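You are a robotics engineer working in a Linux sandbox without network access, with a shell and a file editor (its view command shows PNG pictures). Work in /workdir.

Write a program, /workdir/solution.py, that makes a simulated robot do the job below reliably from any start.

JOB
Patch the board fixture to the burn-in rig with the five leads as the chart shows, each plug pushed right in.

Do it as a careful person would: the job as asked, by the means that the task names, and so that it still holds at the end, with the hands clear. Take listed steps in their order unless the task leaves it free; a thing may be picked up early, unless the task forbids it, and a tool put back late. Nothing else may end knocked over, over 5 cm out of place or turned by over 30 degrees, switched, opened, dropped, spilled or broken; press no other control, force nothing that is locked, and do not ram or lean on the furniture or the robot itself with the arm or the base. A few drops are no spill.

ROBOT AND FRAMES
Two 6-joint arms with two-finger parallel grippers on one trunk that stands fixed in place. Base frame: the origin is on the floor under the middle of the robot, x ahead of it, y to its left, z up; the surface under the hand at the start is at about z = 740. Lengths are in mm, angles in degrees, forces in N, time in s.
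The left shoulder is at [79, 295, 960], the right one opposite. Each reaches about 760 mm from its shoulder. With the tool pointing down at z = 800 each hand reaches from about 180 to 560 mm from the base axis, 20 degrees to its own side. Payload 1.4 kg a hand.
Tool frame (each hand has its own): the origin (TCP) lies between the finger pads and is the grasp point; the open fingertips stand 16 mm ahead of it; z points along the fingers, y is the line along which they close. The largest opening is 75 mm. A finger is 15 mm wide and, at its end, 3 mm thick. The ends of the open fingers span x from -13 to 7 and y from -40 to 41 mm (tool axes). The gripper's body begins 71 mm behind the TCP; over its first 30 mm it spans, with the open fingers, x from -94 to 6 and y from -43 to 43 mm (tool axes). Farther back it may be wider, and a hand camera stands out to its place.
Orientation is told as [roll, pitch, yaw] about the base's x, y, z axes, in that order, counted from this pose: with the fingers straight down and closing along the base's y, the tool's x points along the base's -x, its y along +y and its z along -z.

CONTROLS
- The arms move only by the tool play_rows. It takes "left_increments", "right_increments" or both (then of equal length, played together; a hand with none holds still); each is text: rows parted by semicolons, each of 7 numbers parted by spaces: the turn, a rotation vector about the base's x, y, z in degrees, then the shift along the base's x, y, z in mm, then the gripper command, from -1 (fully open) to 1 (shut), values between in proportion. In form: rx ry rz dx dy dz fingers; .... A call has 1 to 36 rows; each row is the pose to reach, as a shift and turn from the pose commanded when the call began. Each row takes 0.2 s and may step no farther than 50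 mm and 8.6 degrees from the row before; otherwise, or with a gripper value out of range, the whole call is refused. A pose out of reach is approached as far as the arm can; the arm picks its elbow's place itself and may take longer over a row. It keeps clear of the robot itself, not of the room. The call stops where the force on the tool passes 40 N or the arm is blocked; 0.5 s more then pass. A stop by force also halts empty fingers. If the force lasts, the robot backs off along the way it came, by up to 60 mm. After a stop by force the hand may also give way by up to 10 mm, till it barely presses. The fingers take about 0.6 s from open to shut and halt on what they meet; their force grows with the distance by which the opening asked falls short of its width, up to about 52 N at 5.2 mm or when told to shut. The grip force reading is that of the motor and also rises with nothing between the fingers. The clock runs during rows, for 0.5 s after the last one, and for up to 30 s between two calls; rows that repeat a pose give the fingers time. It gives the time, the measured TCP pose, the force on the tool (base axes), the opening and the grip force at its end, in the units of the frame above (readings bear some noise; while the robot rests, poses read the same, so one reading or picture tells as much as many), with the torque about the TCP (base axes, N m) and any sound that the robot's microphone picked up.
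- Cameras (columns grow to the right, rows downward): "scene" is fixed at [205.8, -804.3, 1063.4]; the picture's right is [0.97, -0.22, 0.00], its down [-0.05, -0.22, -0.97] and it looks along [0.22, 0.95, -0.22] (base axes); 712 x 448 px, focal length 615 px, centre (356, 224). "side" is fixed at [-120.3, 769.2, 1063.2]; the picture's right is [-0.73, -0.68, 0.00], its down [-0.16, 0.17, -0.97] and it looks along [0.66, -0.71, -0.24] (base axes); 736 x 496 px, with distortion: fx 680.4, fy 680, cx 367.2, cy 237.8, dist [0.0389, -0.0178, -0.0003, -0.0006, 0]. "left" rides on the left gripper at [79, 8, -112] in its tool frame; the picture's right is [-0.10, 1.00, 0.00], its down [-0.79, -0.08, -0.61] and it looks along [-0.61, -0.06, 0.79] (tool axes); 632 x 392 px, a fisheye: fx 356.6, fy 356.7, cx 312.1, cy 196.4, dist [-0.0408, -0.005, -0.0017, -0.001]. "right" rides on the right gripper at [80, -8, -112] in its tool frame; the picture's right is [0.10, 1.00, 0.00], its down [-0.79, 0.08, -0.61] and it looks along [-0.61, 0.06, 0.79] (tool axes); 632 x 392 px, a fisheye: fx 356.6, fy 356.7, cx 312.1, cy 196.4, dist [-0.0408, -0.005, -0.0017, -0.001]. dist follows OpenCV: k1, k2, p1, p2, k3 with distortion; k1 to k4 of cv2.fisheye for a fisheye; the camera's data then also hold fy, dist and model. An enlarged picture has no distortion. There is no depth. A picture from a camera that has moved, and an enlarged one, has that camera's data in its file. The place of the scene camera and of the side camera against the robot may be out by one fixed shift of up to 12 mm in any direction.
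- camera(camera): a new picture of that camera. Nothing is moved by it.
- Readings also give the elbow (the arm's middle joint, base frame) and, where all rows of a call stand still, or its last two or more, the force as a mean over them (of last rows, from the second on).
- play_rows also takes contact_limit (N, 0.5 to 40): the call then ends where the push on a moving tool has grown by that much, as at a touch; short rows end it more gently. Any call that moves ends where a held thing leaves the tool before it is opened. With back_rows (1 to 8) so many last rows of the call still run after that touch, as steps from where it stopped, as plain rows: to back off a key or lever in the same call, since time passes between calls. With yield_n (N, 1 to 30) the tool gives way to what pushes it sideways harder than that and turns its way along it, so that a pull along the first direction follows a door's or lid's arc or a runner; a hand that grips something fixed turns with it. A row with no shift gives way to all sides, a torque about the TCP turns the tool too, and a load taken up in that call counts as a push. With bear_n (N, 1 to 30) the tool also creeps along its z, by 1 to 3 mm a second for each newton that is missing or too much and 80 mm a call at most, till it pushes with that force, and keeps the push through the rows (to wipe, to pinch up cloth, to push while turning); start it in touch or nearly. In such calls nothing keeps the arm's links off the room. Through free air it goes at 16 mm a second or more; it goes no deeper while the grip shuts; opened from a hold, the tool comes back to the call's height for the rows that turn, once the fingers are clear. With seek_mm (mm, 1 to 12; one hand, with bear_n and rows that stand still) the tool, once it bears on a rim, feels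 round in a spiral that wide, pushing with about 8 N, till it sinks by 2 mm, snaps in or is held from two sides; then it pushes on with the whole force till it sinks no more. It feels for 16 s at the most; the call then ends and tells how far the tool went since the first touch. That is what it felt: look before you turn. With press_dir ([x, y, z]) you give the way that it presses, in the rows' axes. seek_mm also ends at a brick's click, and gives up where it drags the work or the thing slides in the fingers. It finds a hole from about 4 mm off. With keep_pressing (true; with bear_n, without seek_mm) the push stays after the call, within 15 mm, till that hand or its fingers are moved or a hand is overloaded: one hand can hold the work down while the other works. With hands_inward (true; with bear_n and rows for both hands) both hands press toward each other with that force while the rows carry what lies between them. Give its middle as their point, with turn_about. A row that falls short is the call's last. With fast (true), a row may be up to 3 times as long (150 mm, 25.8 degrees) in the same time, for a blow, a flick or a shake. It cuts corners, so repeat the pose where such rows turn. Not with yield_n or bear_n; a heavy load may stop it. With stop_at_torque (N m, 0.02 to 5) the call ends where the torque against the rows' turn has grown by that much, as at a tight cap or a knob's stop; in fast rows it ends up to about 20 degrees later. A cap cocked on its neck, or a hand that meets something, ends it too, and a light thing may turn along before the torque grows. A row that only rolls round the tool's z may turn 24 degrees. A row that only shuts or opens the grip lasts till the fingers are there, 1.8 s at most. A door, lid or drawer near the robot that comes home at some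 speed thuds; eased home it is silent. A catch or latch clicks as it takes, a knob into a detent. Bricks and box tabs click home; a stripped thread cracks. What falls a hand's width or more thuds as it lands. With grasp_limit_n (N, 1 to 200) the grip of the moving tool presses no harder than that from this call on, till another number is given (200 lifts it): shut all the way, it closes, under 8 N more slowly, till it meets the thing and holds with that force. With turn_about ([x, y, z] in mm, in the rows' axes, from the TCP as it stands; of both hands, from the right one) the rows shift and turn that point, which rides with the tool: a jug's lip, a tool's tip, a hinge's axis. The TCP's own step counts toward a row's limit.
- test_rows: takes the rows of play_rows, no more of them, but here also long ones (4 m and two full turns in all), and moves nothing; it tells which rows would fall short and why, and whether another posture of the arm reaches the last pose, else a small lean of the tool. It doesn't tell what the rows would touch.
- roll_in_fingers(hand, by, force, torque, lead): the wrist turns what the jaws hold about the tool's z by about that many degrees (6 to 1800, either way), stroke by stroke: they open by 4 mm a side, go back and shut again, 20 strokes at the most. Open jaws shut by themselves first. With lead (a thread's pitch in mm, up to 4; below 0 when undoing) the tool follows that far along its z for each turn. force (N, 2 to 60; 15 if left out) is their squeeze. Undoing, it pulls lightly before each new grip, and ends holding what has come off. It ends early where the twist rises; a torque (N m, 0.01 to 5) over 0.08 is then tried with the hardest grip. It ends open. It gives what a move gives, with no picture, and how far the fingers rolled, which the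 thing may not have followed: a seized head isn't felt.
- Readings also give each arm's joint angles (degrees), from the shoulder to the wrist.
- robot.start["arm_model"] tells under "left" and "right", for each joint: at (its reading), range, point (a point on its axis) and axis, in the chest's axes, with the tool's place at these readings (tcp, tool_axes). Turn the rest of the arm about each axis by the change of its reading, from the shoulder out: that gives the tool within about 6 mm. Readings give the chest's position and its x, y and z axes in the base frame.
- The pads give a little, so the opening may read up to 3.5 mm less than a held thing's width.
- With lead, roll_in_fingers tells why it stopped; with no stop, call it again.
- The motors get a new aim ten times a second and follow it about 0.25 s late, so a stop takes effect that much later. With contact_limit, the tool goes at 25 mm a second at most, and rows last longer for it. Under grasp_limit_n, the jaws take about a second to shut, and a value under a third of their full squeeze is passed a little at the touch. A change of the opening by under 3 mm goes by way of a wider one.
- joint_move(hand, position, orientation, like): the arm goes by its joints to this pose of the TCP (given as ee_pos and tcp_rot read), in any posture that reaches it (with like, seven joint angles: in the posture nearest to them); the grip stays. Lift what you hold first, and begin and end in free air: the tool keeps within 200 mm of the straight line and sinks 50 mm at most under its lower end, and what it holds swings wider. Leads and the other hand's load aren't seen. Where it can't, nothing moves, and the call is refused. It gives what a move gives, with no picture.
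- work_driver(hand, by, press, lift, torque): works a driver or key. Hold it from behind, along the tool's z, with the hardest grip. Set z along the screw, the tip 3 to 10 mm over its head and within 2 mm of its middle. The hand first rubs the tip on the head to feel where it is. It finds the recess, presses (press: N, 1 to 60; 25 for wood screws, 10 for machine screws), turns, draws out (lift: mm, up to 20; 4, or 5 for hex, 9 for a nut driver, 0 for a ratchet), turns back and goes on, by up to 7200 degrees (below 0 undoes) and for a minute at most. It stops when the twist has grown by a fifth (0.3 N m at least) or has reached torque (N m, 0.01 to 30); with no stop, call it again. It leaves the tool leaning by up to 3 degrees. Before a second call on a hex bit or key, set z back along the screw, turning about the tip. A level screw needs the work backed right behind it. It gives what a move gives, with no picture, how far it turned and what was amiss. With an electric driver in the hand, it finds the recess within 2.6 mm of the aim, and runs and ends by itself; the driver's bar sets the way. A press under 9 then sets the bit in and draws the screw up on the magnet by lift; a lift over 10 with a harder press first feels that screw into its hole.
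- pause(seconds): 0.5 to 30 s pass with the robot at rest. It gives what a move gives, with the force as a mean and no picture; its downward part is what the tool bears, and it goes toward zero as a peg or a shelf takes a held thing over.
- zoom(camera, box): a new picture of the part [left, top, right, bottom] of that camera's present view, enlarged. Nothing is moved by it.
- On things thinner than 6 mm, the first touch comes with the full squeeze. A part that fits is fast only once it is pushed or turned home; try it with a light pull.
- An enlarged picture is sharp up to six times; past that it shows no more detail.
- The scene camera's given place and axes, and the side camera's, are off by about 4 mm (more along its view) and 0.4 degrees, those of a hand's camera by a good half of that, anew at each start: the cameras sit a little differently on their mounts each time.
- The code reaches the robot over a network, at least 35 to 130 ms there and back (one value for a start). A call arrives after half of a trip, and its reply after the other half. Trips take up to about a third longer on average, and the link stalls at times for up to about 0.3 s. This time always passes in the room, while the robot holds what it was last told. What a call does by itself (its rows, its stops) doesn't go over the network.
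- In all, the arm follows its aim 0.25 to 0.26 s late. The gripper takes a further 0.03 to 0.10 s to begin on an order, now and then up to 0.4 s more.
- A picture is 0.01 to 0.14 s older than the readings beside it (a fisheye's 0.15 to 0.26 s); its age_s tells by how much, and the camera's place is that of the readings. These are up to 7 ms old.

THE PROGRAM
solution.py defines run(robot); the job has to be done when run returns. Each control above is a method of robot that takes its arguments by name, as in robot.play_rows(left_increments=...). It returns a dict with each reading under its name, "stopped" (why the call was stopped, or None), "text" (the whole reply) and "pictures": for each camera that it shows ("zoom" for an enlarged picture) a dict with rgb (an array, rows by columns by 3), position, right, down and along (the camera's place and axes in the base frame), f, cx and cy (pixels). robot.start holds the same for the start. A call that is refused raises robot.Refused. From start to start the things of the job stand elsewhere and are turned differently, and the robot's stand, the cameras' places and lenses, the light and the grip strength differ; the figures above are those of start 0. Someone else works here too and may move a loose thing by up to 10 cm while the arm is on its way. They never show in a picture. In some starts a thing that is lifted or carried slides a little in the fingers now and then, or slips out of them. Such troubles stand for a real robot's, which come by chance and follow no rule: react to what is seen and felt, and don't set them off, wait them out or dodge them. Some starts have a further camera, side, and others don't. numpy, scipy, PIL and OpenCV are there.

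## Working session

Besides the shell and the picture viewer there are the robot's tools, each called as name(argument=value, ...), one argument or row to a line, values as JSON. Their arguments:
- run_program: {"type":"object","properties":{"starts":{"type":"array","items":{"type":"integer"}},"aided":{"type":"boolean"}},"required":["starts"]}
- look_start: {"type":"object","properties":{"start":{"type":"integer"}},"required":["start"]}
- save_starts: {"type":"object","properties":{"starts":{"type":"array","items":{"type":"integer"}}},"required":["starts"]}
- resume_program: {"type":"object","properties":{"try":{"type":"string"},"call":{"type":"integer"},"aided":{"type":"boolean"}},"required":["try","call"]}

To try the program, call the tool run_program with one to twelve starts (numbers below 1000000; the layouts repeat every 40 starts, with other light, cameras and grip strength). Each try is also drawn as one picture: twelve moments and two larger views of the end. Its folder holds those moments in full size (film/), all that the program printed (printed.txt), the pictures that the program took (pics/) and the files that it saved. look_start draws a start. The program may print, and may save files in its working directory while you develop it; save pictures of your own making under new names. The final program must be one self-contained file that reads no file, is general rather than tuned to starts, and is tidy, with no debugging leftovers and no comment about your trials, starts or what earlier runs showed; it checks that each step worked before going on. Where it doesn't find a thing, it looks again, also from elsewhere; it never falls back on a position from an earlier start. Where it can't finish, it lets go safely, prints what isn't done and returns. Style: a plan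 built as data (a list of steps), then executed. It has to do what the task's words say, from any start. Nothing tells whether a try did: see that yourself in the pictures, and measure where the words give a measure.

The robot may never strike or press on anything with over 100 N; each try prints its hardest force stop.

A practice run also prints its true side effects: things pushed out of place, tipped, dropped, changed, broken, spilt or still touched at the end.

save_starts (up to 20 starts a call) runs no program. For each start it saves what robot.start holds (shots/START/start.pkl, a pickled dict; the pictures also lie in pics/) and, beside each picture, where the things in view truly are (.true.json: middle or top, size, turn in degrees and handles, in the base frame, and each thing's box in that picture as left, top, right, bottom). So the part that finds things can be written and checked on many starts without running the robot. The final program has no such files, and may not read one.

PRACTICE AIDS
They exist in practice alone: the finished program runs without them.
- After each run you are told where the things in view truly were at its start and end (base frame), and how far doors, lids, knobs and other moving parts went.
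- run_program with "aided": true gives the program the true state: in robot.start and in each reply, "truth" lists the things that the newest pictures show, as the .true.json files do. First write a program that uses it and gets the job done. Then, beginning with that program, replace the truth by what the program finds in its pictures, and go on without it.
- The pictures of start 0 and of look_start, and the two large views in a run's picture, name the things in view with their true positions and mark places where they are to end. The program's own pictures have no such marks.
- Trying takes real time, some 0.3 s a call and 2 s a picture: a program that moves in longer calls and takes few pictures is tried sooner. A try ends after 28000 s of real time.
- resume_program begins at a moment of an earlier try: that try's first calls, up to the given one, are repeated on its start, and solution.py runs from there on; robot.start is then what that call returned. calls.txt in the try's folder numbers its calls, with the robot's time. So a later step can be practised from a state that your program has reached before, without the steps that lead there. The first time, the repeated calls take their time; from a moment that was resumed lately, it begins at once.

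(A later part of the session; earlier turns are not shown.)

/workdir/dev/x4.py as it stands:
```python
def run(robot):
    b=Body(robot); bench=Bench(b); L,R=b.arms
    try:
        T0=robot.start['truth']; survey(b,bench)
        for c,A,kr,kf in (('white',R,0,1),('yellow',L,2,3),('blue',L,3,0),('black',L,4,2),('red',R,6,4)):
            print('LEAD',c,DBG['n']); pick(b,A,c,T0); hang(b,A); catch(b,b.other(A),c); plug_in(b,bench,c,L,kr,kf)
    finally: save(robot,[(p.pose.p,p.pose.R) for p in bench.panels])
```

View /workdir/pics/m.png

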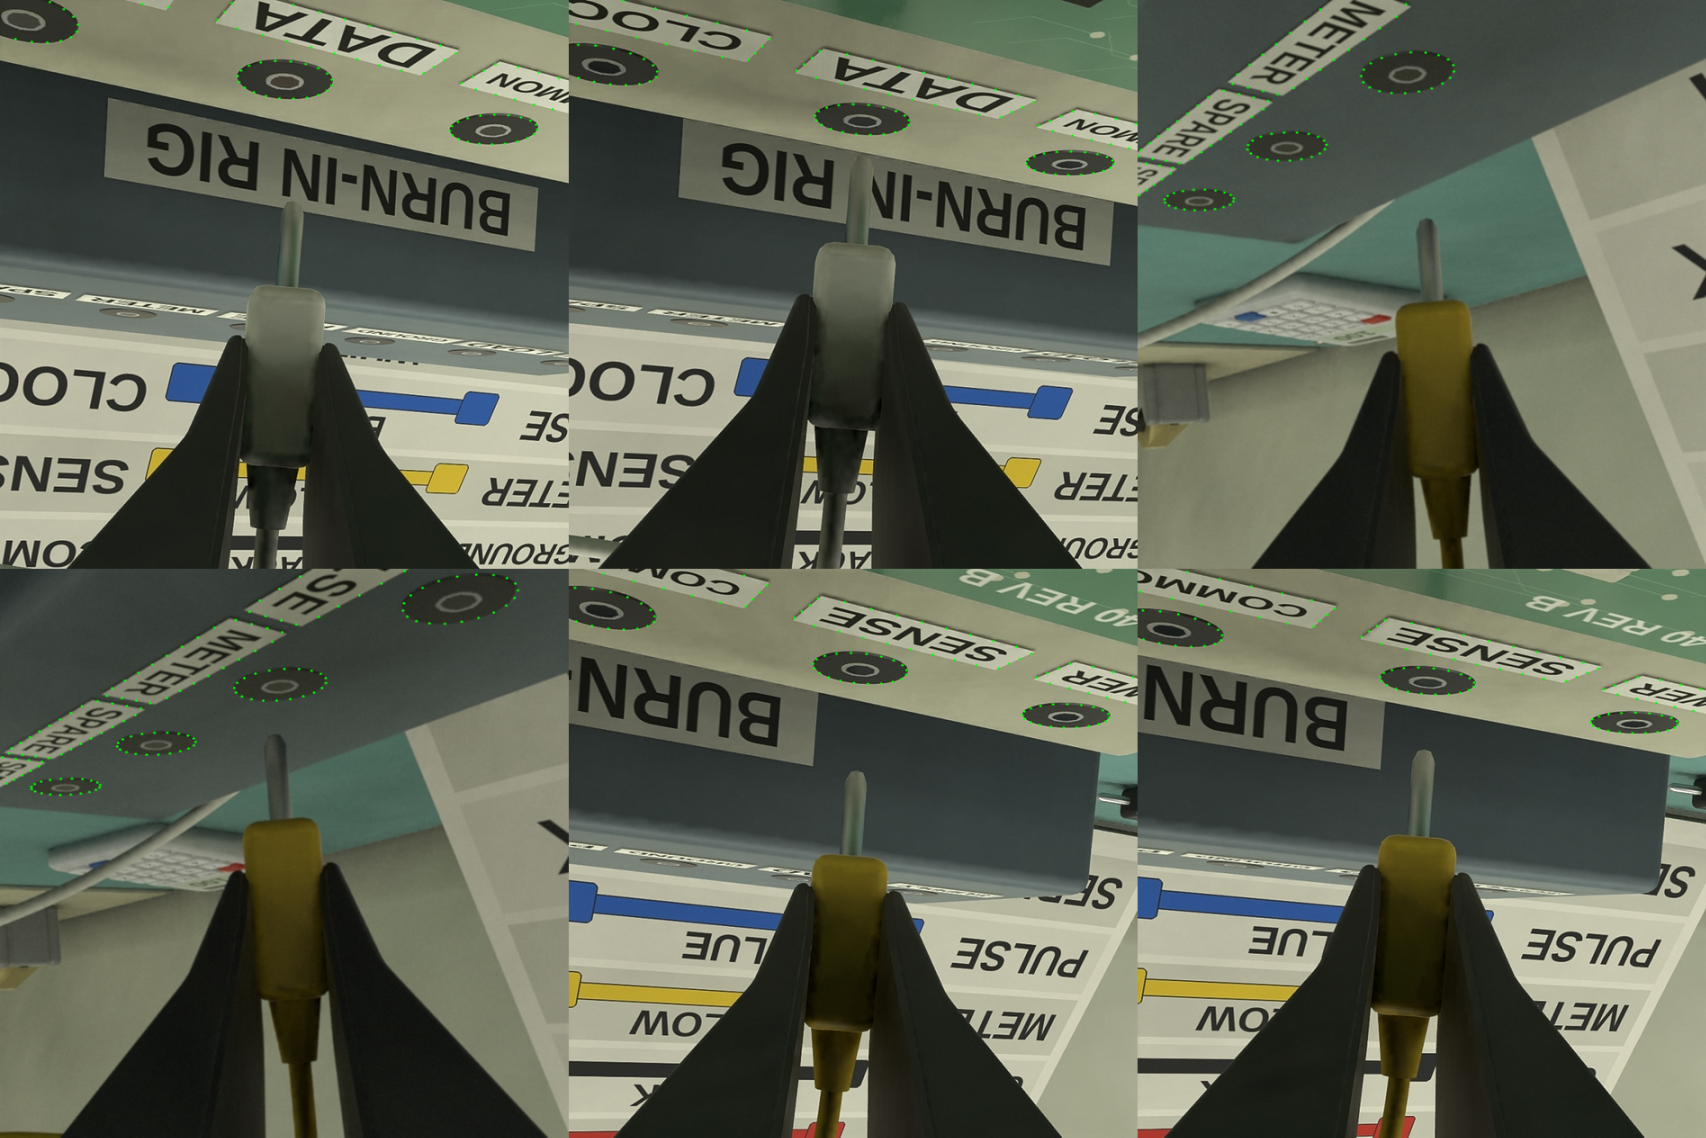

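```bash
cd /workdir; ls; ls src dev; wc -l src/* dev/j2.py dev/x4.py; cat src/a_geom.py src/b_arm.py
```

```text
dev
pics
runs
shots
solution.py
src
start0
dev:
an4.py
ba0.py
cal.pkl
cam.py
dbg.py
e1.py
e2.py
e3.py
e4.py
e5.py
e6.py
e7.py
j0.py
j1.py
j2.py
kin.py
ld.py
lib0.py
m1.png
m2.png
mk.sh
mont.py
mot0.py
plot.py
t1.py
t10.py
t11.py
t12.py
t13.py
t2.py
t3.py
t4.py
t5.py
t6.py
t7.py
t8.py
t9.py
u1.py
u10.py
u11.py
u12.py
u13.py
u2.py
u3.py
u4.py
u5.py
u6.py
u7.py
u8.py
u9.py
ut.py
v1.py
x1.py
x2.py
x3.py
x4.py

src:
a_geom.py
b_arm.py
c_board.py
d_site.py
e_plug.py
  144 src/a_geom.py
  244 src/b_arm.py
  193 src/c_board.py
  127 src/d_site.py
   93 src/e_plug.py
  119 dev/j2.py
    7 dev/x4.py
  927 total
import itertools

import cv2
import numpy as np
from scipy import ndimage
from scipy.optimize import least_squares
from scipy.spatial.transform import Rotation

HANDS = ("left", "right")
UP = np.array([0.0, 0.0, 1.0])
TOOL_DOWN = np.diag([-1.0, 1.0, -1.0])


class Trouble(Exception):
    """A step did not work out."""


# ---------------------------------------------------------------- geometry

def rot(vector):
    """Matrix of a rotation vector in degrees."""
    return cv2.Rodrigues(np.radians(np.asarray(vector, float)))[0]


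def unrot(matrix):
    return Rotation.from_matrix(matrix).as_rotvec(degrees=True)


def unit(vector):
    vector = np.asarray(vector, float)
    return vector / np.maximum(np.linalg.norm(vector, axis=-1, keepdims=True), 1e-9)


def norm(vector):
    return float(np.linalg.norm(vector))


def wrap(angle):
    return (angle + 180.0) % 360.0 - 180.0


def heading(vector):
    return float(np.degrees(np.arctan2(vector[1], vector[0])))


def level(yaw):
    return rot([0, 0, yaw])[:, 0]


def slanted(yaw, slant):
    """Tool axes with the fingers raised by slant from straight down toward yaw."""
    return rot([0, 0, yaw]) @ rot([0, -slant, 0]) @ TOOL_DOWN


class Pose:
    """A frame: its origin p and its axes R (as columns) in the parent frame."""

    def __init__(self, p, R):
        self.p, self.R = np.array(p, float), np.array(R, float)

    def __matmul__(self, other):
        return Pose(self.p + self.R @ other.p, self.R @ other.R)

    def inverse(self):
        return Pose(-self.R.T @ self.p, self.R.T)

    def out(self, points):
        return np.asarray(points, float) @ self.R.T + self.p

    def into(self, points):
        return (np.asarray(points, float) - self.p) @ self.R

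    def moved(self, shift, turn=(0, 0, 0)):
        return Pose(self.p + shift, rot(turn) @ self.R)

    def toward(self, other, share):
        return self.moved(share * (other.p - self.p), share * unrot(other.R @ self.R.T))

    def distance(self, other):
        """The length of the way to another pose, a degree of turn counting as 4.5 mm."""
        return max(norm(other.p - self.p), 4.5 * norm(unrot(other.R @ self.R.T)))


class View:
    """A picture with its lens and the camera's pose."""

    def __init__(self, picture):
        axes = np.array([picture["right"], picture["down"], picture["along"]], float).T
        self.told = self.pose = Pose(picture["position"], Rotation.from_matrix(axes).as_matrix())
        self.focal = np.array([picture["f"], picture.get("fy", picture["f"])], float)
        self.centre = np.array([picture["cx"], picture["cy"]], float)
        self.dist = np.array(picture["dist"], float) if picture.get("model") == "fisheye" else None
        self.rgb = np.ascontiguousarray(picture["rgb"])
        self.size = np.array(self.rgb.shape[1::-1])
        self.clear = np.ones(self.rgb.shape[:2], np.uint8)      # 0 where the gripper is in the way

    def _bend(self, angle):
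        return 1 + sum(k * angle ** (2 * i + 2) for i, k in enumerate(self.dist))

    def pixels(self, local):
        """Pixels of points given in the camera's frame."""
        flat, depth = local[..., :2], local[..., 2:]
        if self.dist is None:
            return flat / np.maximum(depth, 1e-3) * self.focal + self.centre
        radius = np.maximum(np.linalg.norm(flat, axis=-1, keepdims=True), 1e-9)
        angle = np.minimum(np.arctan2(radius, depth), 1.5)
        return flat / radius * angle * self._bend(angle) * self.focal + self.centre

    def project(self, points):
        return self.pixels(self.pose.into(points))

    def rays(self, pixels):
        """Unit directions of pixels in the camera's frame."""
        flat = (np.asarray(pixels, float) - self.centre) / self.focal
        if self.dist is None:
            return unit(np.concatenate([flat, np.ones_like(flat[..., :1])], -1))
        angle = radius = np.linalg.norm(flat, axis=-1, keepdims=True)
        for _ in range(6):
            angle = radius / self._bend(angle)
        return np.concatenate([unit(flat) * np.sin(angle), np.cos(angle)], -1)

    def on_height(self, pixels, z):
        ray = self.rays(pixels) @ self.pose.R.T
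        return self.pose.p + ray * (z - self.pose.p[2]) / np.minimum(ray[..., 2:], -1e-3)

    def inside(self, pixels, margin=2):
        return ((pixels > margin) & (pixels < self.size - margin)).all(-1)

    def shows(self, pixels, margin=2):
        columns, rows = np.moveaxis(np.clip(pixels, 0, self.size - 1).astype(int), -1, 0)
        return self.inside(pixels, margin) & (self.clear[rows, columns] > 0)

    def smooth(self, sigma):
        return cv2.GaussianBlur(self.rgb.astype(np.float32), (0, 0), sigma)


def sample(image, pixels):
    """Values of an image at fractional pixels."""
    pixels = np.asarray(pixels, np.float32) - 0.5
    grid = pixels.reshape(-1, pixels.shape[-2], 2)
    values = cv2.remap(image, grid, None, cv2.INTER_LINEAR, borderMode=cv2.BORDER_REPLICATE)
    return values.reshape(pixels.shape[:-1] + image.shape[2:])


# ---------------------------------------------------------------- arms

JOINT_STIFFNESS = np.array([80.0, 80.0, 80.0, 10.0, 10.0, 10.0])   # N m per radian
SHAKE = np.array([0.45, 0.75, -0.95, 1.1, -0.85, 0.7])             # degrees lost to friction


class Arm:
    """Kinematics of one arm, its last readings and the pose it was last told."""

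    REAL_JOINTS = [0, 1, 3, 4, 5, 6]
    # Errors in degrees: six joint offsets, and sag per N m of the large and the wrist joints.
    ERROR_PRIOR = np.r_[np.zeros(6), 0.1, 0.3]
    ERROR_SPREAD = np.r_[[2.5] * 6, 0.04, 0.15]

    def __init__(self, start, name):
        model = start["arm_model"][name]
        chest = Pose(start["chest position"], np.array(start["chest axes"]).T)
        self.name, self.side = name, 1 if name == "left" else -1
        self.zero = np.array(model["at"])[self.REAL_JOINTS]
        self.limits = np.array(model["range"])[self.REAL_JOINTS]
        self.points = chest.out(model["point"])[self.REAL_JOINTS]
        self.axes = unit(np.array(model["axis"])[self.REAL_JOINTS] @ chest.R.T)
        tool_axes = Rotation.from_matrix(np.array(model["tool_axes"]).T).as_matrix()
        self.home = chest @ Pose(model["tcp"], tool_axes)
        self.wrist = self.home.into(self.points[5]) * [1, 1, 0] + self.home.into(self.points[4]) * UP
        self.limits[2, 0] += 18     # keeps the elbow from stretching out
        self.read(start)
        self.aim, self.grip = self.joints, -1.0
        self.fisheye = View(start["pictures"][name])
        self.mount = self.told_mount = self.told.inverse() @ self.fisheye.told
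        self.errors, self.droop = self.ERROR_PRIOR.copy(), np.zeros(6)
        self.plug = None    # the pose in the tool of the plug that the hand holds

    def read(self, reply):
        turn = Rotation.from_euler("xyz", reply[self.name + "_tcp_rot"], degrees=True)
        self.told = Pose(reply[self.name + "_ee_pos"], turn.as_matrix() @ TOOL_DOWN)
        self.joints = self.solve(self.told, np.array(reply[self.name + "_joint angles"])[self.REAL_JOINTS])[0]
        self.width = reply[self.name + "_width"]
        self.force = np.array(reply.get(self.name + "_mean force", reply[self.name + "_ft_force"]))

    def chain(self, joints):
        """The tool's pose, and a point and the axis of each joint."""
        R, t, points, axes = np.eye(3), np.zeros(3), [], []
        for point, axis, angle in zip(self.points, self.axes, joints - self.zero):
            points.append(R @ point + t)
            axes.append(R @ axis)
            R = R @ rot(axis * angle)
            t = points[-1] - R @ point
        return Pose(t, R) @ self.home, np.array(points), np.array(axes)

    def tool(self, joints):
        return self.chain(joints)[0]

    def solve(self, pose, joints=None):
        """Joint angles for a pose and the room left to the nearest limit (below 0: no reach)."""
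        if joints is None:
            yaw = heading(pose.out(self.wrist) - self.points[0])
            pitch, swing, roll = Rotation.from_matrix(rot([0, 0, -yaw]) @ pose.R @ TOOL_DOWN).as_euler("YXZ", True)
            joints = [-self.side * yaw, 20, 100, wrap(pitch + 60), 90 + self.side * swing, self.side * roll]
        joints = np.array(joints, float)
        for _ in range(40):
            tool, points, axes = self.chain(joints)
            miss = np.r_[pose.p - tool.p, 200 * np.radians(unrot(pose.R @ tool.R.T))]
            if norm(miss) < 0.03:
                return joints, min((joints - self.limits[:, 0]).min(),
                                   (self.limits[:, 1] - joints).min())
            jac = np.c_[np.cross(axes, tool.p - points), 200 * axes].T
            step = np.degrees(np.linalg.solve(jac.T @ jac + 30 * np.eye(6), jac.T @ miss))
            joints += step * min(1, 25 / max(np.abs(step).max(), 1e-9))
        return joints, -norm(miss)

    def weight_torques(self, joints):
        """Rough torques of the links' weight, in two columns: large joints and wrist joints."""
        tool, points, axes = self.chain(joints)
        loads = ((1, 14, points[1:3].mean(0)), (2, 10, points[2:4].mean(0)), (4, 7, points[4]),
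                 (5, 9, tool.out([-44, 0, -110])))
        torques = np.zeros(6)
        for last, weight, centre in loads:
            torques[:last + 1] -= weight * np.cross(axes, centre - points)[:last + 1, 2] / 1000
        return torques[:, None] * np.repeat(np.eye(2), 3, 0)

    def bend(self, joints):
        """How far the joints truly stand from their readings."""
        return self.errors[:6] + self.weight_torques(joints) @ self.errors[6:]

    def true_tool(self, joints):
        return self.tool(joints + self.bend(joints))

    def room(self, pose):
        return self.solve(pose)[1]

    def reach(self, pose, near=None, leeway=0.0):
        """The aim at which the tool truly rests at this pose, or short of it by leeway degrees."""
        joints, room = self.solve(pose, near)
        aim = joints - self.bend(joints) - self.droop
        within = np.clip(aim, self.limits[:, 0] + 1.5, self.limits[:, 1] - 1.5)
        if room < -leeway - 3 or np.abs(aim - within).max() > leeway:
            raise Trouble(f"the {self.name} hand cannot reach {pose.p.round()}")
        return within

    @property
    def pose(self):
        return self.true_tool(self.joints)

    @property
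    def aimed(self):
        return self.true_tool(self.aim + self.droop)

    def gripper(self):
        """Corners, in the tool, of convex pieces that cover the fingers and the gripper's body."""
        tip = np.array([[6, 0, 17], [6, 4, 17], [-13, 0, 17], [6, 10, -14], [-30, 0, -14]])
        root = np.array([[6, 0, -14], [6, 10, -14], [-30, 0, -14], [6, 32, -71], [-94, 0, -71]])
        body = np.array([[x, y, z] for x in (8, -94) for y in (-46, 46) for z in (-66, -80)])
        return [(part + [0, self.width / 2, 0]) * [1, s, 1] for part in (tip, root) for s in (1, -1)] + [body]

    def pushing(self, joints, point, force):
        """The aim at which the soft joints make a point of the tool exert a force."""
        tool, points, axes = self.chain(joints)
        torques = np.cross(axes, tool.out(point) - points) @ force / 1000
        return joints + np.degrees(torques / JOINT_STIFFNESS)


class Body:
    """Moves the arms along joint paths and takes pictures."""

    def __init__(self, robot):
        self.robot, self.heard = robot, ""
        self.arms = [Arm(robot.start, name) for name in HANDS]

    def other(self, arm):
        return self.arms[arm is self.arms[0]]

    def _rows(self, before, after):
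        """Splits a step of both arms' joints till it fits into rows."""
        for arm, a, b in zip(self.arms, before, after):
            start, end = arm.tool(a), arm.tool(b)
            if norm(end.p - start.p) > 47 or norm(unrot(end.R @ start.R.T)) > 8 or norm(b - a) > 12:
                middle = (before + after) / 2
                return self._rows(before, middle) + self._rows(middle, after)
        return [after]

    def play(self, paths, **options):
        """Plays joint paths {arm: [joints, ...]} together; true if they ran to their end."""
        count = max(len(path) for path in paths.values())
        full = [[arm.aim] + list(paths.get(arm, [])) for arm in self.arms]
        steps = np.array([path + path[-1:] * (count + 1 - len(path)) for path in full]).swapaxes(0, 1)
        rows = [row for a, b in zip(steps, steps[1:]) for row in self._rows(a, b)]
        for first in range(0, len(rows), 36):
            texts = {}
            for i, arm in enumerate(self.arms):
                if arm in paths:
                    base, lines = arm.tool(arm.aim), []
                    for row in rows[first:first + 36]:
                        arm.aim, tool = row[i], arm.tool(row[i])
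                        numbers = (*unrot(tool.R @ base.R.T), *(tool.p - base.p), arm.grip)
                        lines.append(" ".join(f"{n:.3f}" for n in numbers))
                    texts[arm.name + "_increments"] = ";".join(lines)
            if self.call("play_rows", **texts, **options)["stopped"]:
                for arm in self.arms:
                    arm.aim = arm.joints
                return False
        return True

    def call(self, control, **arguments):
        reply = getattr(self.robot, control)(**arguments)
        for arm in self.arms:
            arm.read(reply)
        self.heard += str(reply.get("heard", ""))
        return reply

    @staticmethod
    def settling(joints, size=1.0):
        """A dying shake that works the joints' friction off."""
        return Body.shaken([joints] * 10, size * np.linspace(1.3, 0.7, 10)) + [joints, joints]

    @staticmethod
    def shaken(path, sizes):
        swings = np.array(path) + np.outer(sizes * (-1) ** np.arange(len(path)), SHAKE)
        return list(np.repeat(swings, 2, 0))

    @staticmethod
    def line(arm, *poses, step=30.0):
        """The joint path along straight lines from the present aim through the poses."""
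        start, joints, path = arm.aimed, arm.aim, []
        for pose in poses:
            count = int(start.distance(pose) / step) + 1
            for k in range(count):
                joints = arm.reach(start.toward(pose, (k + 1) / count), joints)
                path.append(joints)
            start = pose
        return path

    def move(self, arm, *poses, step=30.0, settle=False):
        path = self.line(arm, *poses, step=step)
        done = self.play({arm: path + (self.settling(path[-1]) if settle else path[-1:])})
        if done and settle:
            arm.droop += 0.45 * (np.clip(arm.joints - arm.aim, -0.8, 0.8) - arm.droop)
        return done

    def travel(self, *stations):
        """Takes the hands through free air by their joints, to each station {arm: pose} in turn."""
        paths = {arm: [arm.aim] for station in stations for arm in station}
        for station in stations + ({},):
            for arm, path in paths.items():
                path.append(arm.reach(station[arm], leeway=25) if arm in station else path[-1])
        return self.play({arm: path[1:] for arm, path in paths.items()})

    def together(self, *stations, step=30.0):
        """Takes both hands along straight lines to each station {arm: pose} in turn."""
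        paths, starts = {arm: [arm.aim] for arm in self.arms}, {arm: arm.aimed for arm in self.arms}
        for goals in stations:
            count = int(max(starts[arm].distance(goals[arm]) for arm in goals) / step) + 1
            for k, arm in itertools.product(range(count), self.arms):
                paths[arm].append(arm.reach(starts[arm].toward(goals[arm], (k + 1) / count), paths[arm][-1]))
            starts = goals
        return self.play({arm: path[1:] + path[-1:] for arm, path in paths.items()})

    def fingers(self, arm, opening, rows=5):
        arm.grip = float(np.clip(1 - 2 * opening / 75, -1, 1))
        self.play({arm: [arm.aim] * rows})

    def picture(self, name, box=None):
        if box is None:
            return self.robot.camera(camera=name)["pictures"][name]
        return self.robot.zoom(camera=name, box=box)["pictures"]["zoom"]

    def look(self, arm, points=None):
        """A picture of the hand's camera, enlarged round these points if there are any."""
        box, frame = None, arm.fisheye.size
        if points is not None:
            pixels = np.clip(arm.fisheye.pixels((arm.pose @ arm.mount).into(points)), 0, frame)
            half = max(np.ptp(pixels, axis=0).max() / 2, 40)
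            if 2 * half < frame.min():
                middle = np.clip((pixels.max(0) + pixels.min(0)) / 2, half, frame - half)
                box = [int(edge) for edge in (*(middle - half), *(middle + half))]
        view = View(self.picture(arm.name, box))
        arm.joints = arm.solve(view.told @ arm.told_mount.inverse(), arm.joints)[0]
        view.pose = arm.pose @ arm.mount
        for part in arm.gripper():
            corners = view.pixels(arm.mount.into(part)).astype(np.int32)
            cv2.fillConvexPoly(view.clear, cv2.convexHull(corners), 0)
        return view
```

```bash
cd /workdir; cat src/c_board.py src/d_site.py src/e_plug.py
```

```text
# ---------------------------------------------------------------- fitting outlines

def jacobian(function, x, step=0.02):
    base = function(x)
    return base, np.stack([(function(x + step * e) - base) / step for e in np.eye(len(x))], -1)


def edge_strength(image, pixels, normals, signs, offsets):
    """How much of an edge lies at each offset along the normals.

    Sign 1: brighter outward, -1: darker outward, 0: any change of colour, 2: a bright line.
    """
    spots = pixels[:, None] + normals[:, None] * offsets[None, :, None]
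    outer, inner = sample(image, spots + normals[:, None]), sample(image, spots - normals[:, None])
    change, signs = outer - inner, signs[:, None]
    strength = np.where(signs == 0, np.sqrt((change ** 2).mean(-1)), change.mean(-1) * signs)
    if (signs == 2).any():
        line = (2 * sample(image, spots) - outer - inner).mean(-1)
        strength = np.where(signs == 2, line, strength)
    return strength


def fit_outline(view, outline, signs, x, spread, reaches, faint=3.0, usable=True):
    """Draws the parameters of outline(x) -> (pixels, normals) onto the picture's edges.

    Gives the parameters, their covariance and which points found their edge.
    """
    x, first, image = np.array(x, float), np.array(x, float), view.smooth(0.8)
    prior = np.diag(np.asarray(spread, float) ** -2.0)
    for reach in reaches:
        pixels, normals = outline(x)
        offsets = np.arange(-reach - 0.5, reach + 0.6, 0.25)
        strength = edge_strength(image, pixels, normals, signs, offsets)
        rows, inner = np.arange(len(pixels)), strength[:, 1:-1]
        peaks = (inner >= strength[:, :-2]) & (inner > strength[:, 2:])
        worth = np.sqrt(np.maximum(inner, 0)) * peaks * np.exp(-(offsets[1:-1] / reach) ** 2 / 2)
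        best = worth.argmax(1) + 1
        before, top, after = (strength[rows, best + k] for k in (-1, 0, 1))
        found = offsets[best] + 0.125 * (after - before) / np.maximum(2 * top - before - after, 1e-3)
        seen = (worth.max(1) > faint ** 0.5) & view.inside(pixels, reach + 2) & usable
        miss, jac = jacobian(lambda y: ((outline(y)[0] - pixels) * normals).sum(1) - found, x)
        step = np.zeros(len(x))
        for scale in np.geomspace(reach, max(0.35, reach / 8), 8):
            weight = seen / (1 + ((miss + jac @ step) / scale) ** 2) ** 2 / 0.8 ** 2
            information = jac.T @ (jac * weight[:, None]) + prior
            step = -np.linalg.solve(information, jac.T @ (weight * miss) + prior @ (x - first))
        x += step
    return x, np.linalg.inv(information), seen & (np.abs(miss + jac @ step) < 1.0)


def best_shift(view, pixels, normals, signs, reach, stride):
    """The shift in the picture that lays an outline best on edges, and its score."""
    image = np.log(view.smooth(0.7 * stride + 0.3) + 20)
    steps = np.arange(-(reach // stride), reach // stride + 1) * stride
    shifts = np.stack(np.meshgrid(steps, steps), -1).reshape(-1, 2)
    spots, across = pixels[None] + shifts[:, None], normals[None] * stride
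    change = sample(image, spots + across) - sample(image, spots - across)
    strength = np.where(signs == 0, np.abs(change).mean(-1), change.mean(-1) * np.sign(signs))
    score = (np.tanh(strength / 0.12) * view.inside(spots)).mean(1)
    return shifts[score.argmax()], score.max()


def circle(count):
    angles = np.arange(count) * 2 * np.pi / count
    return np.c_[np.cos(angles), np.sin(angles), np.zeros(count)]


# ---------------------------------------------------------------- the two socket panels

PANEL_STEP = 25.0   # the rig's face above the fixture's


class Panel:
    """A row of labelled sockets; origin in the middle one, x away from the labels, z up."""

    DISC, RING, LABEL_AT, LABEL_SIZE = 7.4, 2.6, -18.0, np.array([10.15, 33.1, 0.0])

    def __init__(self, count, pitch):
        self.count, self.pitch, self.pose = count, pitch, None
        self.sockets = np.outer(np.arange(count) - count // 2, [0.0, pitch, 0.0])
        points, normals, signs = [circle(20) * self.DISC], [circle(20)], [1] * 20
        for normal, many in zip(circle(4), (8, 4, 8, 4)):
            along = np.outer(np.linspace(-0.4, 0.4, many), np.cross(UP, normal))
            points.append((normal / 2 + along) * self.LABEL_SIZE + [self.LABEL_AT, 0, 0])
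            normals.append(np.tile(normal, (many, 1)))
            signs += [-1] * many
        self.points = (self.sockets[:, None] + np.vstack(points)).reshape(-1, 3)
        self.normals = np.tile(np.vstack(normals), (count, 1))
        self.signs = np.tile(signs, count)
        self.owner = np.repeat(np.arange(count), len(signs))

    def outline(self, view, pose):
        """Pixels and outward normals of discs and labels, with the panel at pose in the camera."""
        pixels = view.pixels(pose.out(self.points))
        along = view.pixels(pose.out(self.points + 0.1 * np.cross(UP, self.normals))) - pixels
        return pixels, unit(along[:, ::-1] * [-1, 1])


def outlines(view, panels, poses):
    return [np.vstack(part) for part in zip(*(p.outline(view, pose) for p, pose in zip(panels, poses)))]


def top_down(view, z, low, high, scale=1.0):
    """The picture as a map of the level plane at z; rows run along x and columns along y."""
    xs, ys = (np.arange(low[i], high[i], 1 / scale) for i in (0, 1))
    points = np.stack([*np.meshgrid(xs, ys, indexing="ij"), np.full((len(xs), len(ys)), z)], -1)
    pixels = view.project(points)
    visible = view.shows(pixels) & (view.pose.into(points)[..., 2] > 20)
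    return sample(view.smooth(0.5), pixels), visible, points


def find_rows(view, z):
    """Rows of evenly spaced dark discs, as lists of pixels from right to left."""
    image, visible, points = top_down(view, z, (200, -420), (800, 420))
    grey = cv2.GaussianBlur(np.log(image.mean(-1) + 20), (0, 0), 0.8)
    steps = [ndimage.shift(grey, -10.5 * d[:2], order=1) - ndimage.shift(grey, -4.8 * d[:2], order=1)
             for d in circle(12)]
    response = np.sort(steps, 0)[:4].mean(0) * ndimage.minimum_filter(visible, 21)
    response = cv2.GaussianBlur(response, (0, 0), 1.5)
    peaks = (response == ndimage.maximum_filter(response, 15)) & (response > 0.04)
    spots, rows = points[peaks], {}
    for i, j in itertools.permutations(range(len(spots)), 2):
        step = spots[j] - spots[i]
        if not (27 < norm(step) < 52 and step[1] > abs(step[0])):
            continue
        chain = [i, j]
        for _ in range(2):
            while True:
                gaps = np.linalg.norm(spots - 2 * spots[chain[-1]] + spots[chain[-2]], axis=1)
                if gaps.min() > 4.5:
                    break
                chain.append(gaps.argmin())
            chain.reverse()
        rows[tuple(chain)] = response[peaks][chain].sum()
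    return [view.project(spots[list(c)]) for c in sorted(rows, key=rows.get, reverse=True)]


def swung(pose, x, about):
    """A pose shifted by x[:3] and turned by x[3:6] about a point."""
    turn = rot(x[3:6])
    return Pose(turn @ (pose.p - about) + about + x[:3], turn @ pose.R)


def track(view, panels, reach, spread=(8, 8, 8, 2, 2, 2), first=2.0):
    """Corrects the view's pose on the panels; gives the share of their outline that was found."""
    seen_from = [view.pose.inverse() @ panel.pose for panel in panels]
    signs = np.concatenate([panel.signs for panel in panels])
    sockets = np.vstack([p.out(panel.sockets) for p, panel in zip(seen_from, panels)])
    middle = sockets[np.argsort(np.abs(view.pixels(sockets) - view.size / 2).sum(1))[:3]].mean(0)
    per_mm = view.focal[0] / middle[2]

    def outline(x):
        return outlines(view, panels, [swung(p, x, middle) for p in seen_from])

    pixels, normals = outline(np.zeros(6))
    near = view.shows(pixels, 0)
    if near.sum() < 30:
        return 0.0, None
    stride = max(1.5, 0.5 * per_mm)
    shift = best_shift(view, pixels[near], normals[near], signs[near], reach * per_mm, stride)[0]
    start = np.r_[shift / per_mm, 0, 0, 0, 0]
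    reaches = np.maximum(np.geomspace(first, 0.3, 6) * per_mm, 1.5)
    x, cov, found = fit_outline(view, outline, signs, start, spread, reaches,
                                usable=view.shows(outline(start)[0]))
    view.pose = panels[0].pose @ swung(seen_from[0], x, middle).inverse()
    return found.sum() / max(view.shows(outline(x)[0], 4).sum(), 30), (middle + x[:3], cov)


def place_panels(view, panels, poses, rows=()):
    """Fits both panels' poses to a view, first to these rows of discs if any are given.

    Gives the fixture's pose, the rig's place and turn against it, their weights and the share found.
    """
    gap = poses[0].inverse() @ poses[1]
    start = np.r_[np.zeros(6), gap.p[:2], PANEL_STEP, heading(gap.R[:, 0])]
    spread = np.array([30, 30, 30, 6, 6, 6, 30, 30, 0.3, 5])

    def placed(x):
        fixture = swung(poses[0], x, poses[0].p)
        return fixture, fixture @ Pose(x[6:9], rot([0, 0, x[9]]))

    def misses(x):
        pixels = [view.project(p.out(panel.sockets)) - row for p, panel, row in zip(placed(x), panels, rows)]
        return np.r_[np.vstack(pixels).ravel(), (x - start) / spread]

    def outline(x):
        return outlines(view, panels, [view.pose.inverse() @ p for p in placed(x)])

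    x, cov, found = fit_outline(view, outline, np.concatenate([p.signs for p in panels]),
                                least_squares(misses, start).x if rows else start, spread, (3, 2, 1.5, 1.5))
    return placed(x)[0], x[6:], 1 / np.diag(cov)[6:], found.mean()


# ---------------------------------------------------------------- the bench

TABLE, FIXTURE_TOP = 740.0, 771.0


class Bench:
    """Where the panels stand and how the arms err, fitted to views of the panels."""

    def __init__(self, body):
        self.body, self.sightings, self.gaps = body, [], []
        self.fixture, self.rig = self.panels = Panel(5, 40.0), Panel(7, 36.0)

    def note(self, arm, view, middle, cov):
        """Takes up a view whose pose has been tracked on the panels."""
        cov = cov + np.diag([1.0, 1.0, 1.0, 0.2, 0.2, 0.2]) ** 2
        self.sightings.append((arm, arm.joints, arm.weight_torques(arm.joints),
                               self.fixture.pose.inverse() @ view.pose, middle,
                               np.linalg.cholesky(np.linalg.inv(cov)).T))

    def place(self, origin, yaw):
        weights = np.array([weight for _, weight in self.gaps])
        gap = np.average([gap for gap, _ in self.gaps], axis=0, weights=weights)
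        self.fixture.pose = Pose(origin, rot([0, 0, yaw]))
        self.rig.pose = self.fixture.pose @ Pose(gap[:3], rot([0, 0, gap[3]]))

    def refit(self):
        arms, rad = self.body.arms, np.pi / 180
        x = np.r_[self.fixture.pose.p, heading(self.fixture.pose.R[:, 0]), arms[0].errors, arms[1].errors]
        prior = np.r_[x[:2], FIXTURE_TOP, x[3], Arm.ERROR_PRIOR, Arm.ERROR_PRIOR]
        spread = np.r_[100, 100, 1.0, 30, Arm.ERROR_SPREAD, Arm.ERROR_SPREAD]
        for turn in range(4):
            rows, misses = [np.diag(1 / spread)], [(x - prior) / spread]
            for arm, joints, torques, seen, middle, whiten in self.sightings:
                tool, points, axes = arm.chain(joints + arm.errors[:6] + torques @ arm.errors[6:])
                camera, truly = tool @ arm.mount, self.fixture.pose @ seen
                spot, first = camera.out(middle), 4 + 8 * arms.index(arm)
                by_joint = np.c_[rad * np.cross(axes, spot - points), axes].T
                to_camera, jac = np.kron(np.eye(2), camera.R.T), np.zeros((6, len(x)))
                jac[:3, :3], jac[:, 3] = -np.eye(3), -np.r_[rad * np.cross(UP, spot - x[:3]), UP]
                jac[:, first:first + 8] = np.c_[by_joint, by_joint @ torques]
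                miss = whiten @ to_camera @ np.r_[spot - truly.out(middle), unrot(camera.R @ truly.R.T)]
                trust = (1 + (miss @ miss / 16 if turn else 0)) ** -0.5
                rows.append(trust * whiten @ to_camera @ jac)
                misses.append(trust * miss)
            x -= np.linalg.lstsq(np.vstack(rows), np.concatenate(misses), rcond=None)[0]
            arms[0].errors, arms[1].errors = x[4:12].copy(), x[12:].copy()
            self.place(x[:3], x[3])
        return np.array([norm(m) for m in misses[1:]])

    def corners(self, margin):
        """Points round both socket rows."""
        return np.vstack([panel.pose.out(panel.sockets[[0, -1]] + [u, v, 0]) for panel in self.panels
                          for u in (-25 - margin, 10 + margin) for v in (-18 - margin, 18 + margin)])

    def discover(self, view):
        """Finds the panels in a view that shows all their sockets."""
        rows = find_rows(view, FIXTURE_TOP + PANEL_STEP / 2)
        for pair in itertools.product(*([r for r in rows if len(r) == p.count] for p in self.panels)):
            ends = [view.on_height(row, FIXTURE_TOP + PANEL_STEP / 2) for row in pair]
            poses = [Pose(e.mean(0), rot([0, 0, heading(e[-1] - e[0]) - 90])) for e in ends]
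            fixture, gap, weight, share = place_panels(view, self.panels, poses, pair)
            if share > 0.7 and 50 < gap[0] < 250:
                self.gaps.append((gap, weight))
                self.place(fixture.p, heading(fixture.R[:, 0]))
                return

    def sight(self, arm, view):
        """Learns from a view of the panels; true if they were found in it."""
        if self.fixture.pose is None:
            self.discover(view)
        if self.fixture.pose is None:
            return False
        expected, sockets = view.pose, self.fixture.pose.out(self.fixture.sockets)
        starts = [expected]
        for row in find_rows(view, FIXTURE_TOP):
            if len(row) == self.fixture.count:
                def misses(x):
                    pixels = view.pixels(swung(expected, x, sockets[2]).into(sockets))
                    return np.r_[(pixels - row).ravel(), x / [15, 15, 15, 2, 2, 2]]
                starts.insert(-1, swung(expected, least_squares(misses, np.zeros(6)).x, sockets[2]))
        for view.pose, reach in itertools.product(starts, (2, 14)):
            track(view, self.panels, reach, first=5.0)
            share, fit = track(view, self.panels, 2)
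            if share > 0.78:
                self.gaps.append(place_panels(view, self.panels, [p.pose for p in self.panels])[1:3])
                self.note(arm, view, *fit)
                self.refit()
                return True
        return False


def set_mount(arm, view):
    """Corrects the camera's place on the hand by the outline of the open fingers."""
    half, lines = arm.width / 2 + 0.2, []
    for s in (1, -1):
        lines += [([-14.7, s * half, 6], [-36.2, s * half, -24], [-1, 0, 0], 10),
                  ([6, s * (half + 3.4), 12], [6, s * (half + 7), -8], [0, s, 0], 10),
                  ([6, s * (half + 9.7), -16], [6, s * (half + 18.3), -36], [0, s, 0], 6),
                  ([5, s * (half + 1), 16], [5, s * (half + 2), 16], [0, 0, 1], 3)]
    points = np.vstack([np.linspace(a, b, n) for a, b, _, n in lines])
    along = np.vstack([[unit(np.subtract(b, a))] * n for a, b, _, n in lines])
    outward = np.vstack([[out] * n for _, _, out, n in lines])

    def outline(x):
        pixels, ahead, outside = (view.pixels(arm.told_mount.into(points + d) - x)
                                  for d in (0, along, outward))
        normals = unit((ahead - pixels)[:, ::-1] * [1, -1])
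        return pixels, normals * np.sign(((outside - pixels) * normals).sum(1))[:, None]

    signs, per_mm = np.ones(len(points)), view.focal[0] / 150
    shift = best_shift(view, *outline(np.zeros(3)), signs, 6 * per_mm, 0.4 * per_mm)[0]
    x, _, found = fit_outline(view, outline, signs, np.r_[-shift / per_mm, 0], [2, 2, 4],
                              np.array([1.6, 1.2, 0.8, 0.6]) * per_mm)
    if found.mean() > 0.5:
        arm.mount = arm.told_mount @ Pose(x, np.eye(3))
    return found.mean() > 0.5


def viewpoint(arm, target, yaw, dip, distance, pixel=(312, 80), roll=0.0):
    """The tool's pose at which its camera has the target at a pixel, looking along yaw and dip."""
    along = rot([0, 0, yaw]) @ rot([0, dip, 0])[:, 0]
    ray = arm.mount.R @ arm.fisheye.rays(pixel)
    turn = Rotation.align_vectors([along, -UP], [ray, [1, 0, 0.3]], weights=[1e4, 1])[0].as_matrix()
    turn = rot(along * roll) @ turn
    return Pose(target - along * distance - turn @ arm.mount.p, turn)


# ---------------------------------------------------------------- plugs

class Plug:
    """The outline of a plug; origin in its middle, z toward the tip, x and y across its flats."""

    TIP, FRONT, REAR, END = 26.0, 12.0, -16.0, -26.0
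    HALF, ROUND, PIN, POINT, COLLAR, TAIL = 6.0, 2.0, 1.72, 1.05, 4.22, 2.76
    # The part that each point of the outline belongs to.
    PARTS = np.array(["pin"] * 20 + ["relief"] * 16 + ["side"] * 24 + ["front"] * 8
                     + ["rear"] * 4 + ["tip"] * 5 + ["end"] * 2)

    @classmethod
    def outline(cls, view, pose):
        """Pixels and outward normals of the silhouette, with the plug at pose in the camera."""
        eye, inner = pose.into(np.zeros(3)), cls.HALF - cls.ROUND
        toward = unit(eye * [1, 1, 0])
        aside = np.cross(UP, toward)
        points, normals = [], []
        for heights, radii in ((np.linspace(cls.FRONT + 2, cls.TIP - 2.5, 10), np.full(10, cls.PIN)),
                               (np.linspace(cls.REAR - 1, cls.END + 1, 8),
                                np.linspace(cls.COLLAR, cls.TAIL, 10)[1:-1])):
            for side in (aside, -aside):
                points.append(np.outer(heights, UP) + np.outer(radii, side))
                normals.append(np.tile(side, (len(heights), 1)))
        for side in (aside, -aside):
            corner = inner * np.tanh(40 * side) + cls.ROUND * side
            points.append(np.outer(np.linspace(cls.FRONT - 2.2, cls.REAR + 2.2, 12), UP) + corner)
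            normals.append(np.tile(side, (12, 1)))
        rims = ((cls.FRONT, 1, [-4, -3.4, -2.8, -2.2, 2.2, 2.8, 3.4, 4], inner, cls.ROUND),
                (cls.REAR, -1, [-4.2, -3.8, 3.8, 4.2], inner, cls.ROUND),
                (cls.TIP, 1, [-0.6, -0.3, 0, 0.3, 0.6], cls.POINT, 0), (cls.END, -1, [-2.2, 2.2], 1.5, 0))
        for height, sign, across, half, radius in rims:
            normal = sign * unit(np.cross(eye - height * UP, aside))
            way, offsets = np.sign(normal @ toward) * toward, np.outer(across, aside)
            depth = np.full(len(across), half)
            if radius:
                depth = np.clip(((half + 0.3 - offsets * np.sign(way)) / (np.abs(way) + 1e-6)).min(1), 0, 9) - 0.3
            points.append((height - sign * radius) * UP + radius * normal + offsets + np.outer(depth, way))
            normals.append(np.tile(normal, (len(across), 1)))
        points, normals = np.vstack(points), np.vstack(normals)
        pixels = view.pixels(pose.out(points))
        return pixels, unit(view.pixels(pose.out(points + 0.1 * normals)) - pixels)


def plug_axes(pin, across):
    """Axes of a plug with this direction of its pin and a flat facing about across."""
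    pin = unit(pin)
    across = unit(across - (across @ pin) * pin)
    return np.c_[np.cross(across, pin), across, pin]


def fit_plug(view, pose, spread, reaches, parts=None):
    """Fits a plug's pose in the camera to the picture; spread is in mm and degrees in its own axes.

    Gives the pose and the share of the outline that was found.
    """
    usable = np.isin(Plug.PARTS, parts) if parts else np.ones(len(Plug.PARTS), bool)
    per_mm = view.focal[0] / pose.p[2]

    def outline(x):
        return Plug.outline(view, pose @ Pose(x[:3], rot(x[3:])))

    x, _, found = fit_outline(view, outline, np.zeros(len(usable)), np.zeros(6), spread,
                              np.maximum(np.array(reaches) * per_mm, 1.5), usable=usable)
    return pose @ Pose(x[:3], rot(x[3:])), found[usable].mean()


def match_plug(view, poses, reach, parts=None, keep=3):
    """Slides plugs at these poses in the camera over the picture, by up to reach mm.

    Gives the best matches as (score, pose); the score tells how well the edges' directions agree.
    """
    usable = np.isin(Plug.PARTS, parts) if parts else np.ones(len(Plug.PARTS), bool)
    scale = min(1.0, 2.5 * np.mean([pose.p[2] for pose in poses]) / view.focal[0])
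    small = cv2.resize(view.smooth(0.6 / scale), None, fx=scale, fy=scale, interpolation=cv2.INTER_AREA)
    down, right = np.gradient(np.log(small + 20), axis=(0, 1))
    field = ((right + 1j * down) ** 2).mean(-1)
    field = (field / (np.abs(field) + 0.008 ** 2)).astype(np.complex64)
    span = int(reach * scale * view.focal[0] / poses[0].p[2]) + 1
    field, matches = np.pad(field, 2 * span), []
    for pose in poses:
        pixels, normals = (part[usable] for part in Plug.outline(view, pose))
        corners = np.floor(pixels * scale).astype(int) + span
        score = np.zeros((2 * span + 1, 2 * span + 1), np.float32)
        for (column, row), turn in zip(corners, ((normals @ [1, -1j]) ** 2).astype(np.complex64)):
            patch = field[max(row, 0):max(row + 2 * span + 1, 0), max(column, 0):max(column + 2 * span + 1, 0)]
            if patch.shape == score.shape:
                score += (patch * turn).real
        score = cv2.GaussianBlur(score, (0, 0), 0.8) / usable.sum()
        shift = (np.array(np.unravel_index(score.argmax(), score.shape))[::-1] - span) / scale
        ray, before = view.rays(view.pixels(pose.p) + shift), unit(pose.p)
        matches.append((score.max(), Pose(ray * norm(pose.p), rot(np.degrees(np.cross(before, ray))) @ pose.R)))
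    return sorted(matches, key=lambda match: -match[0])[:keep]
```

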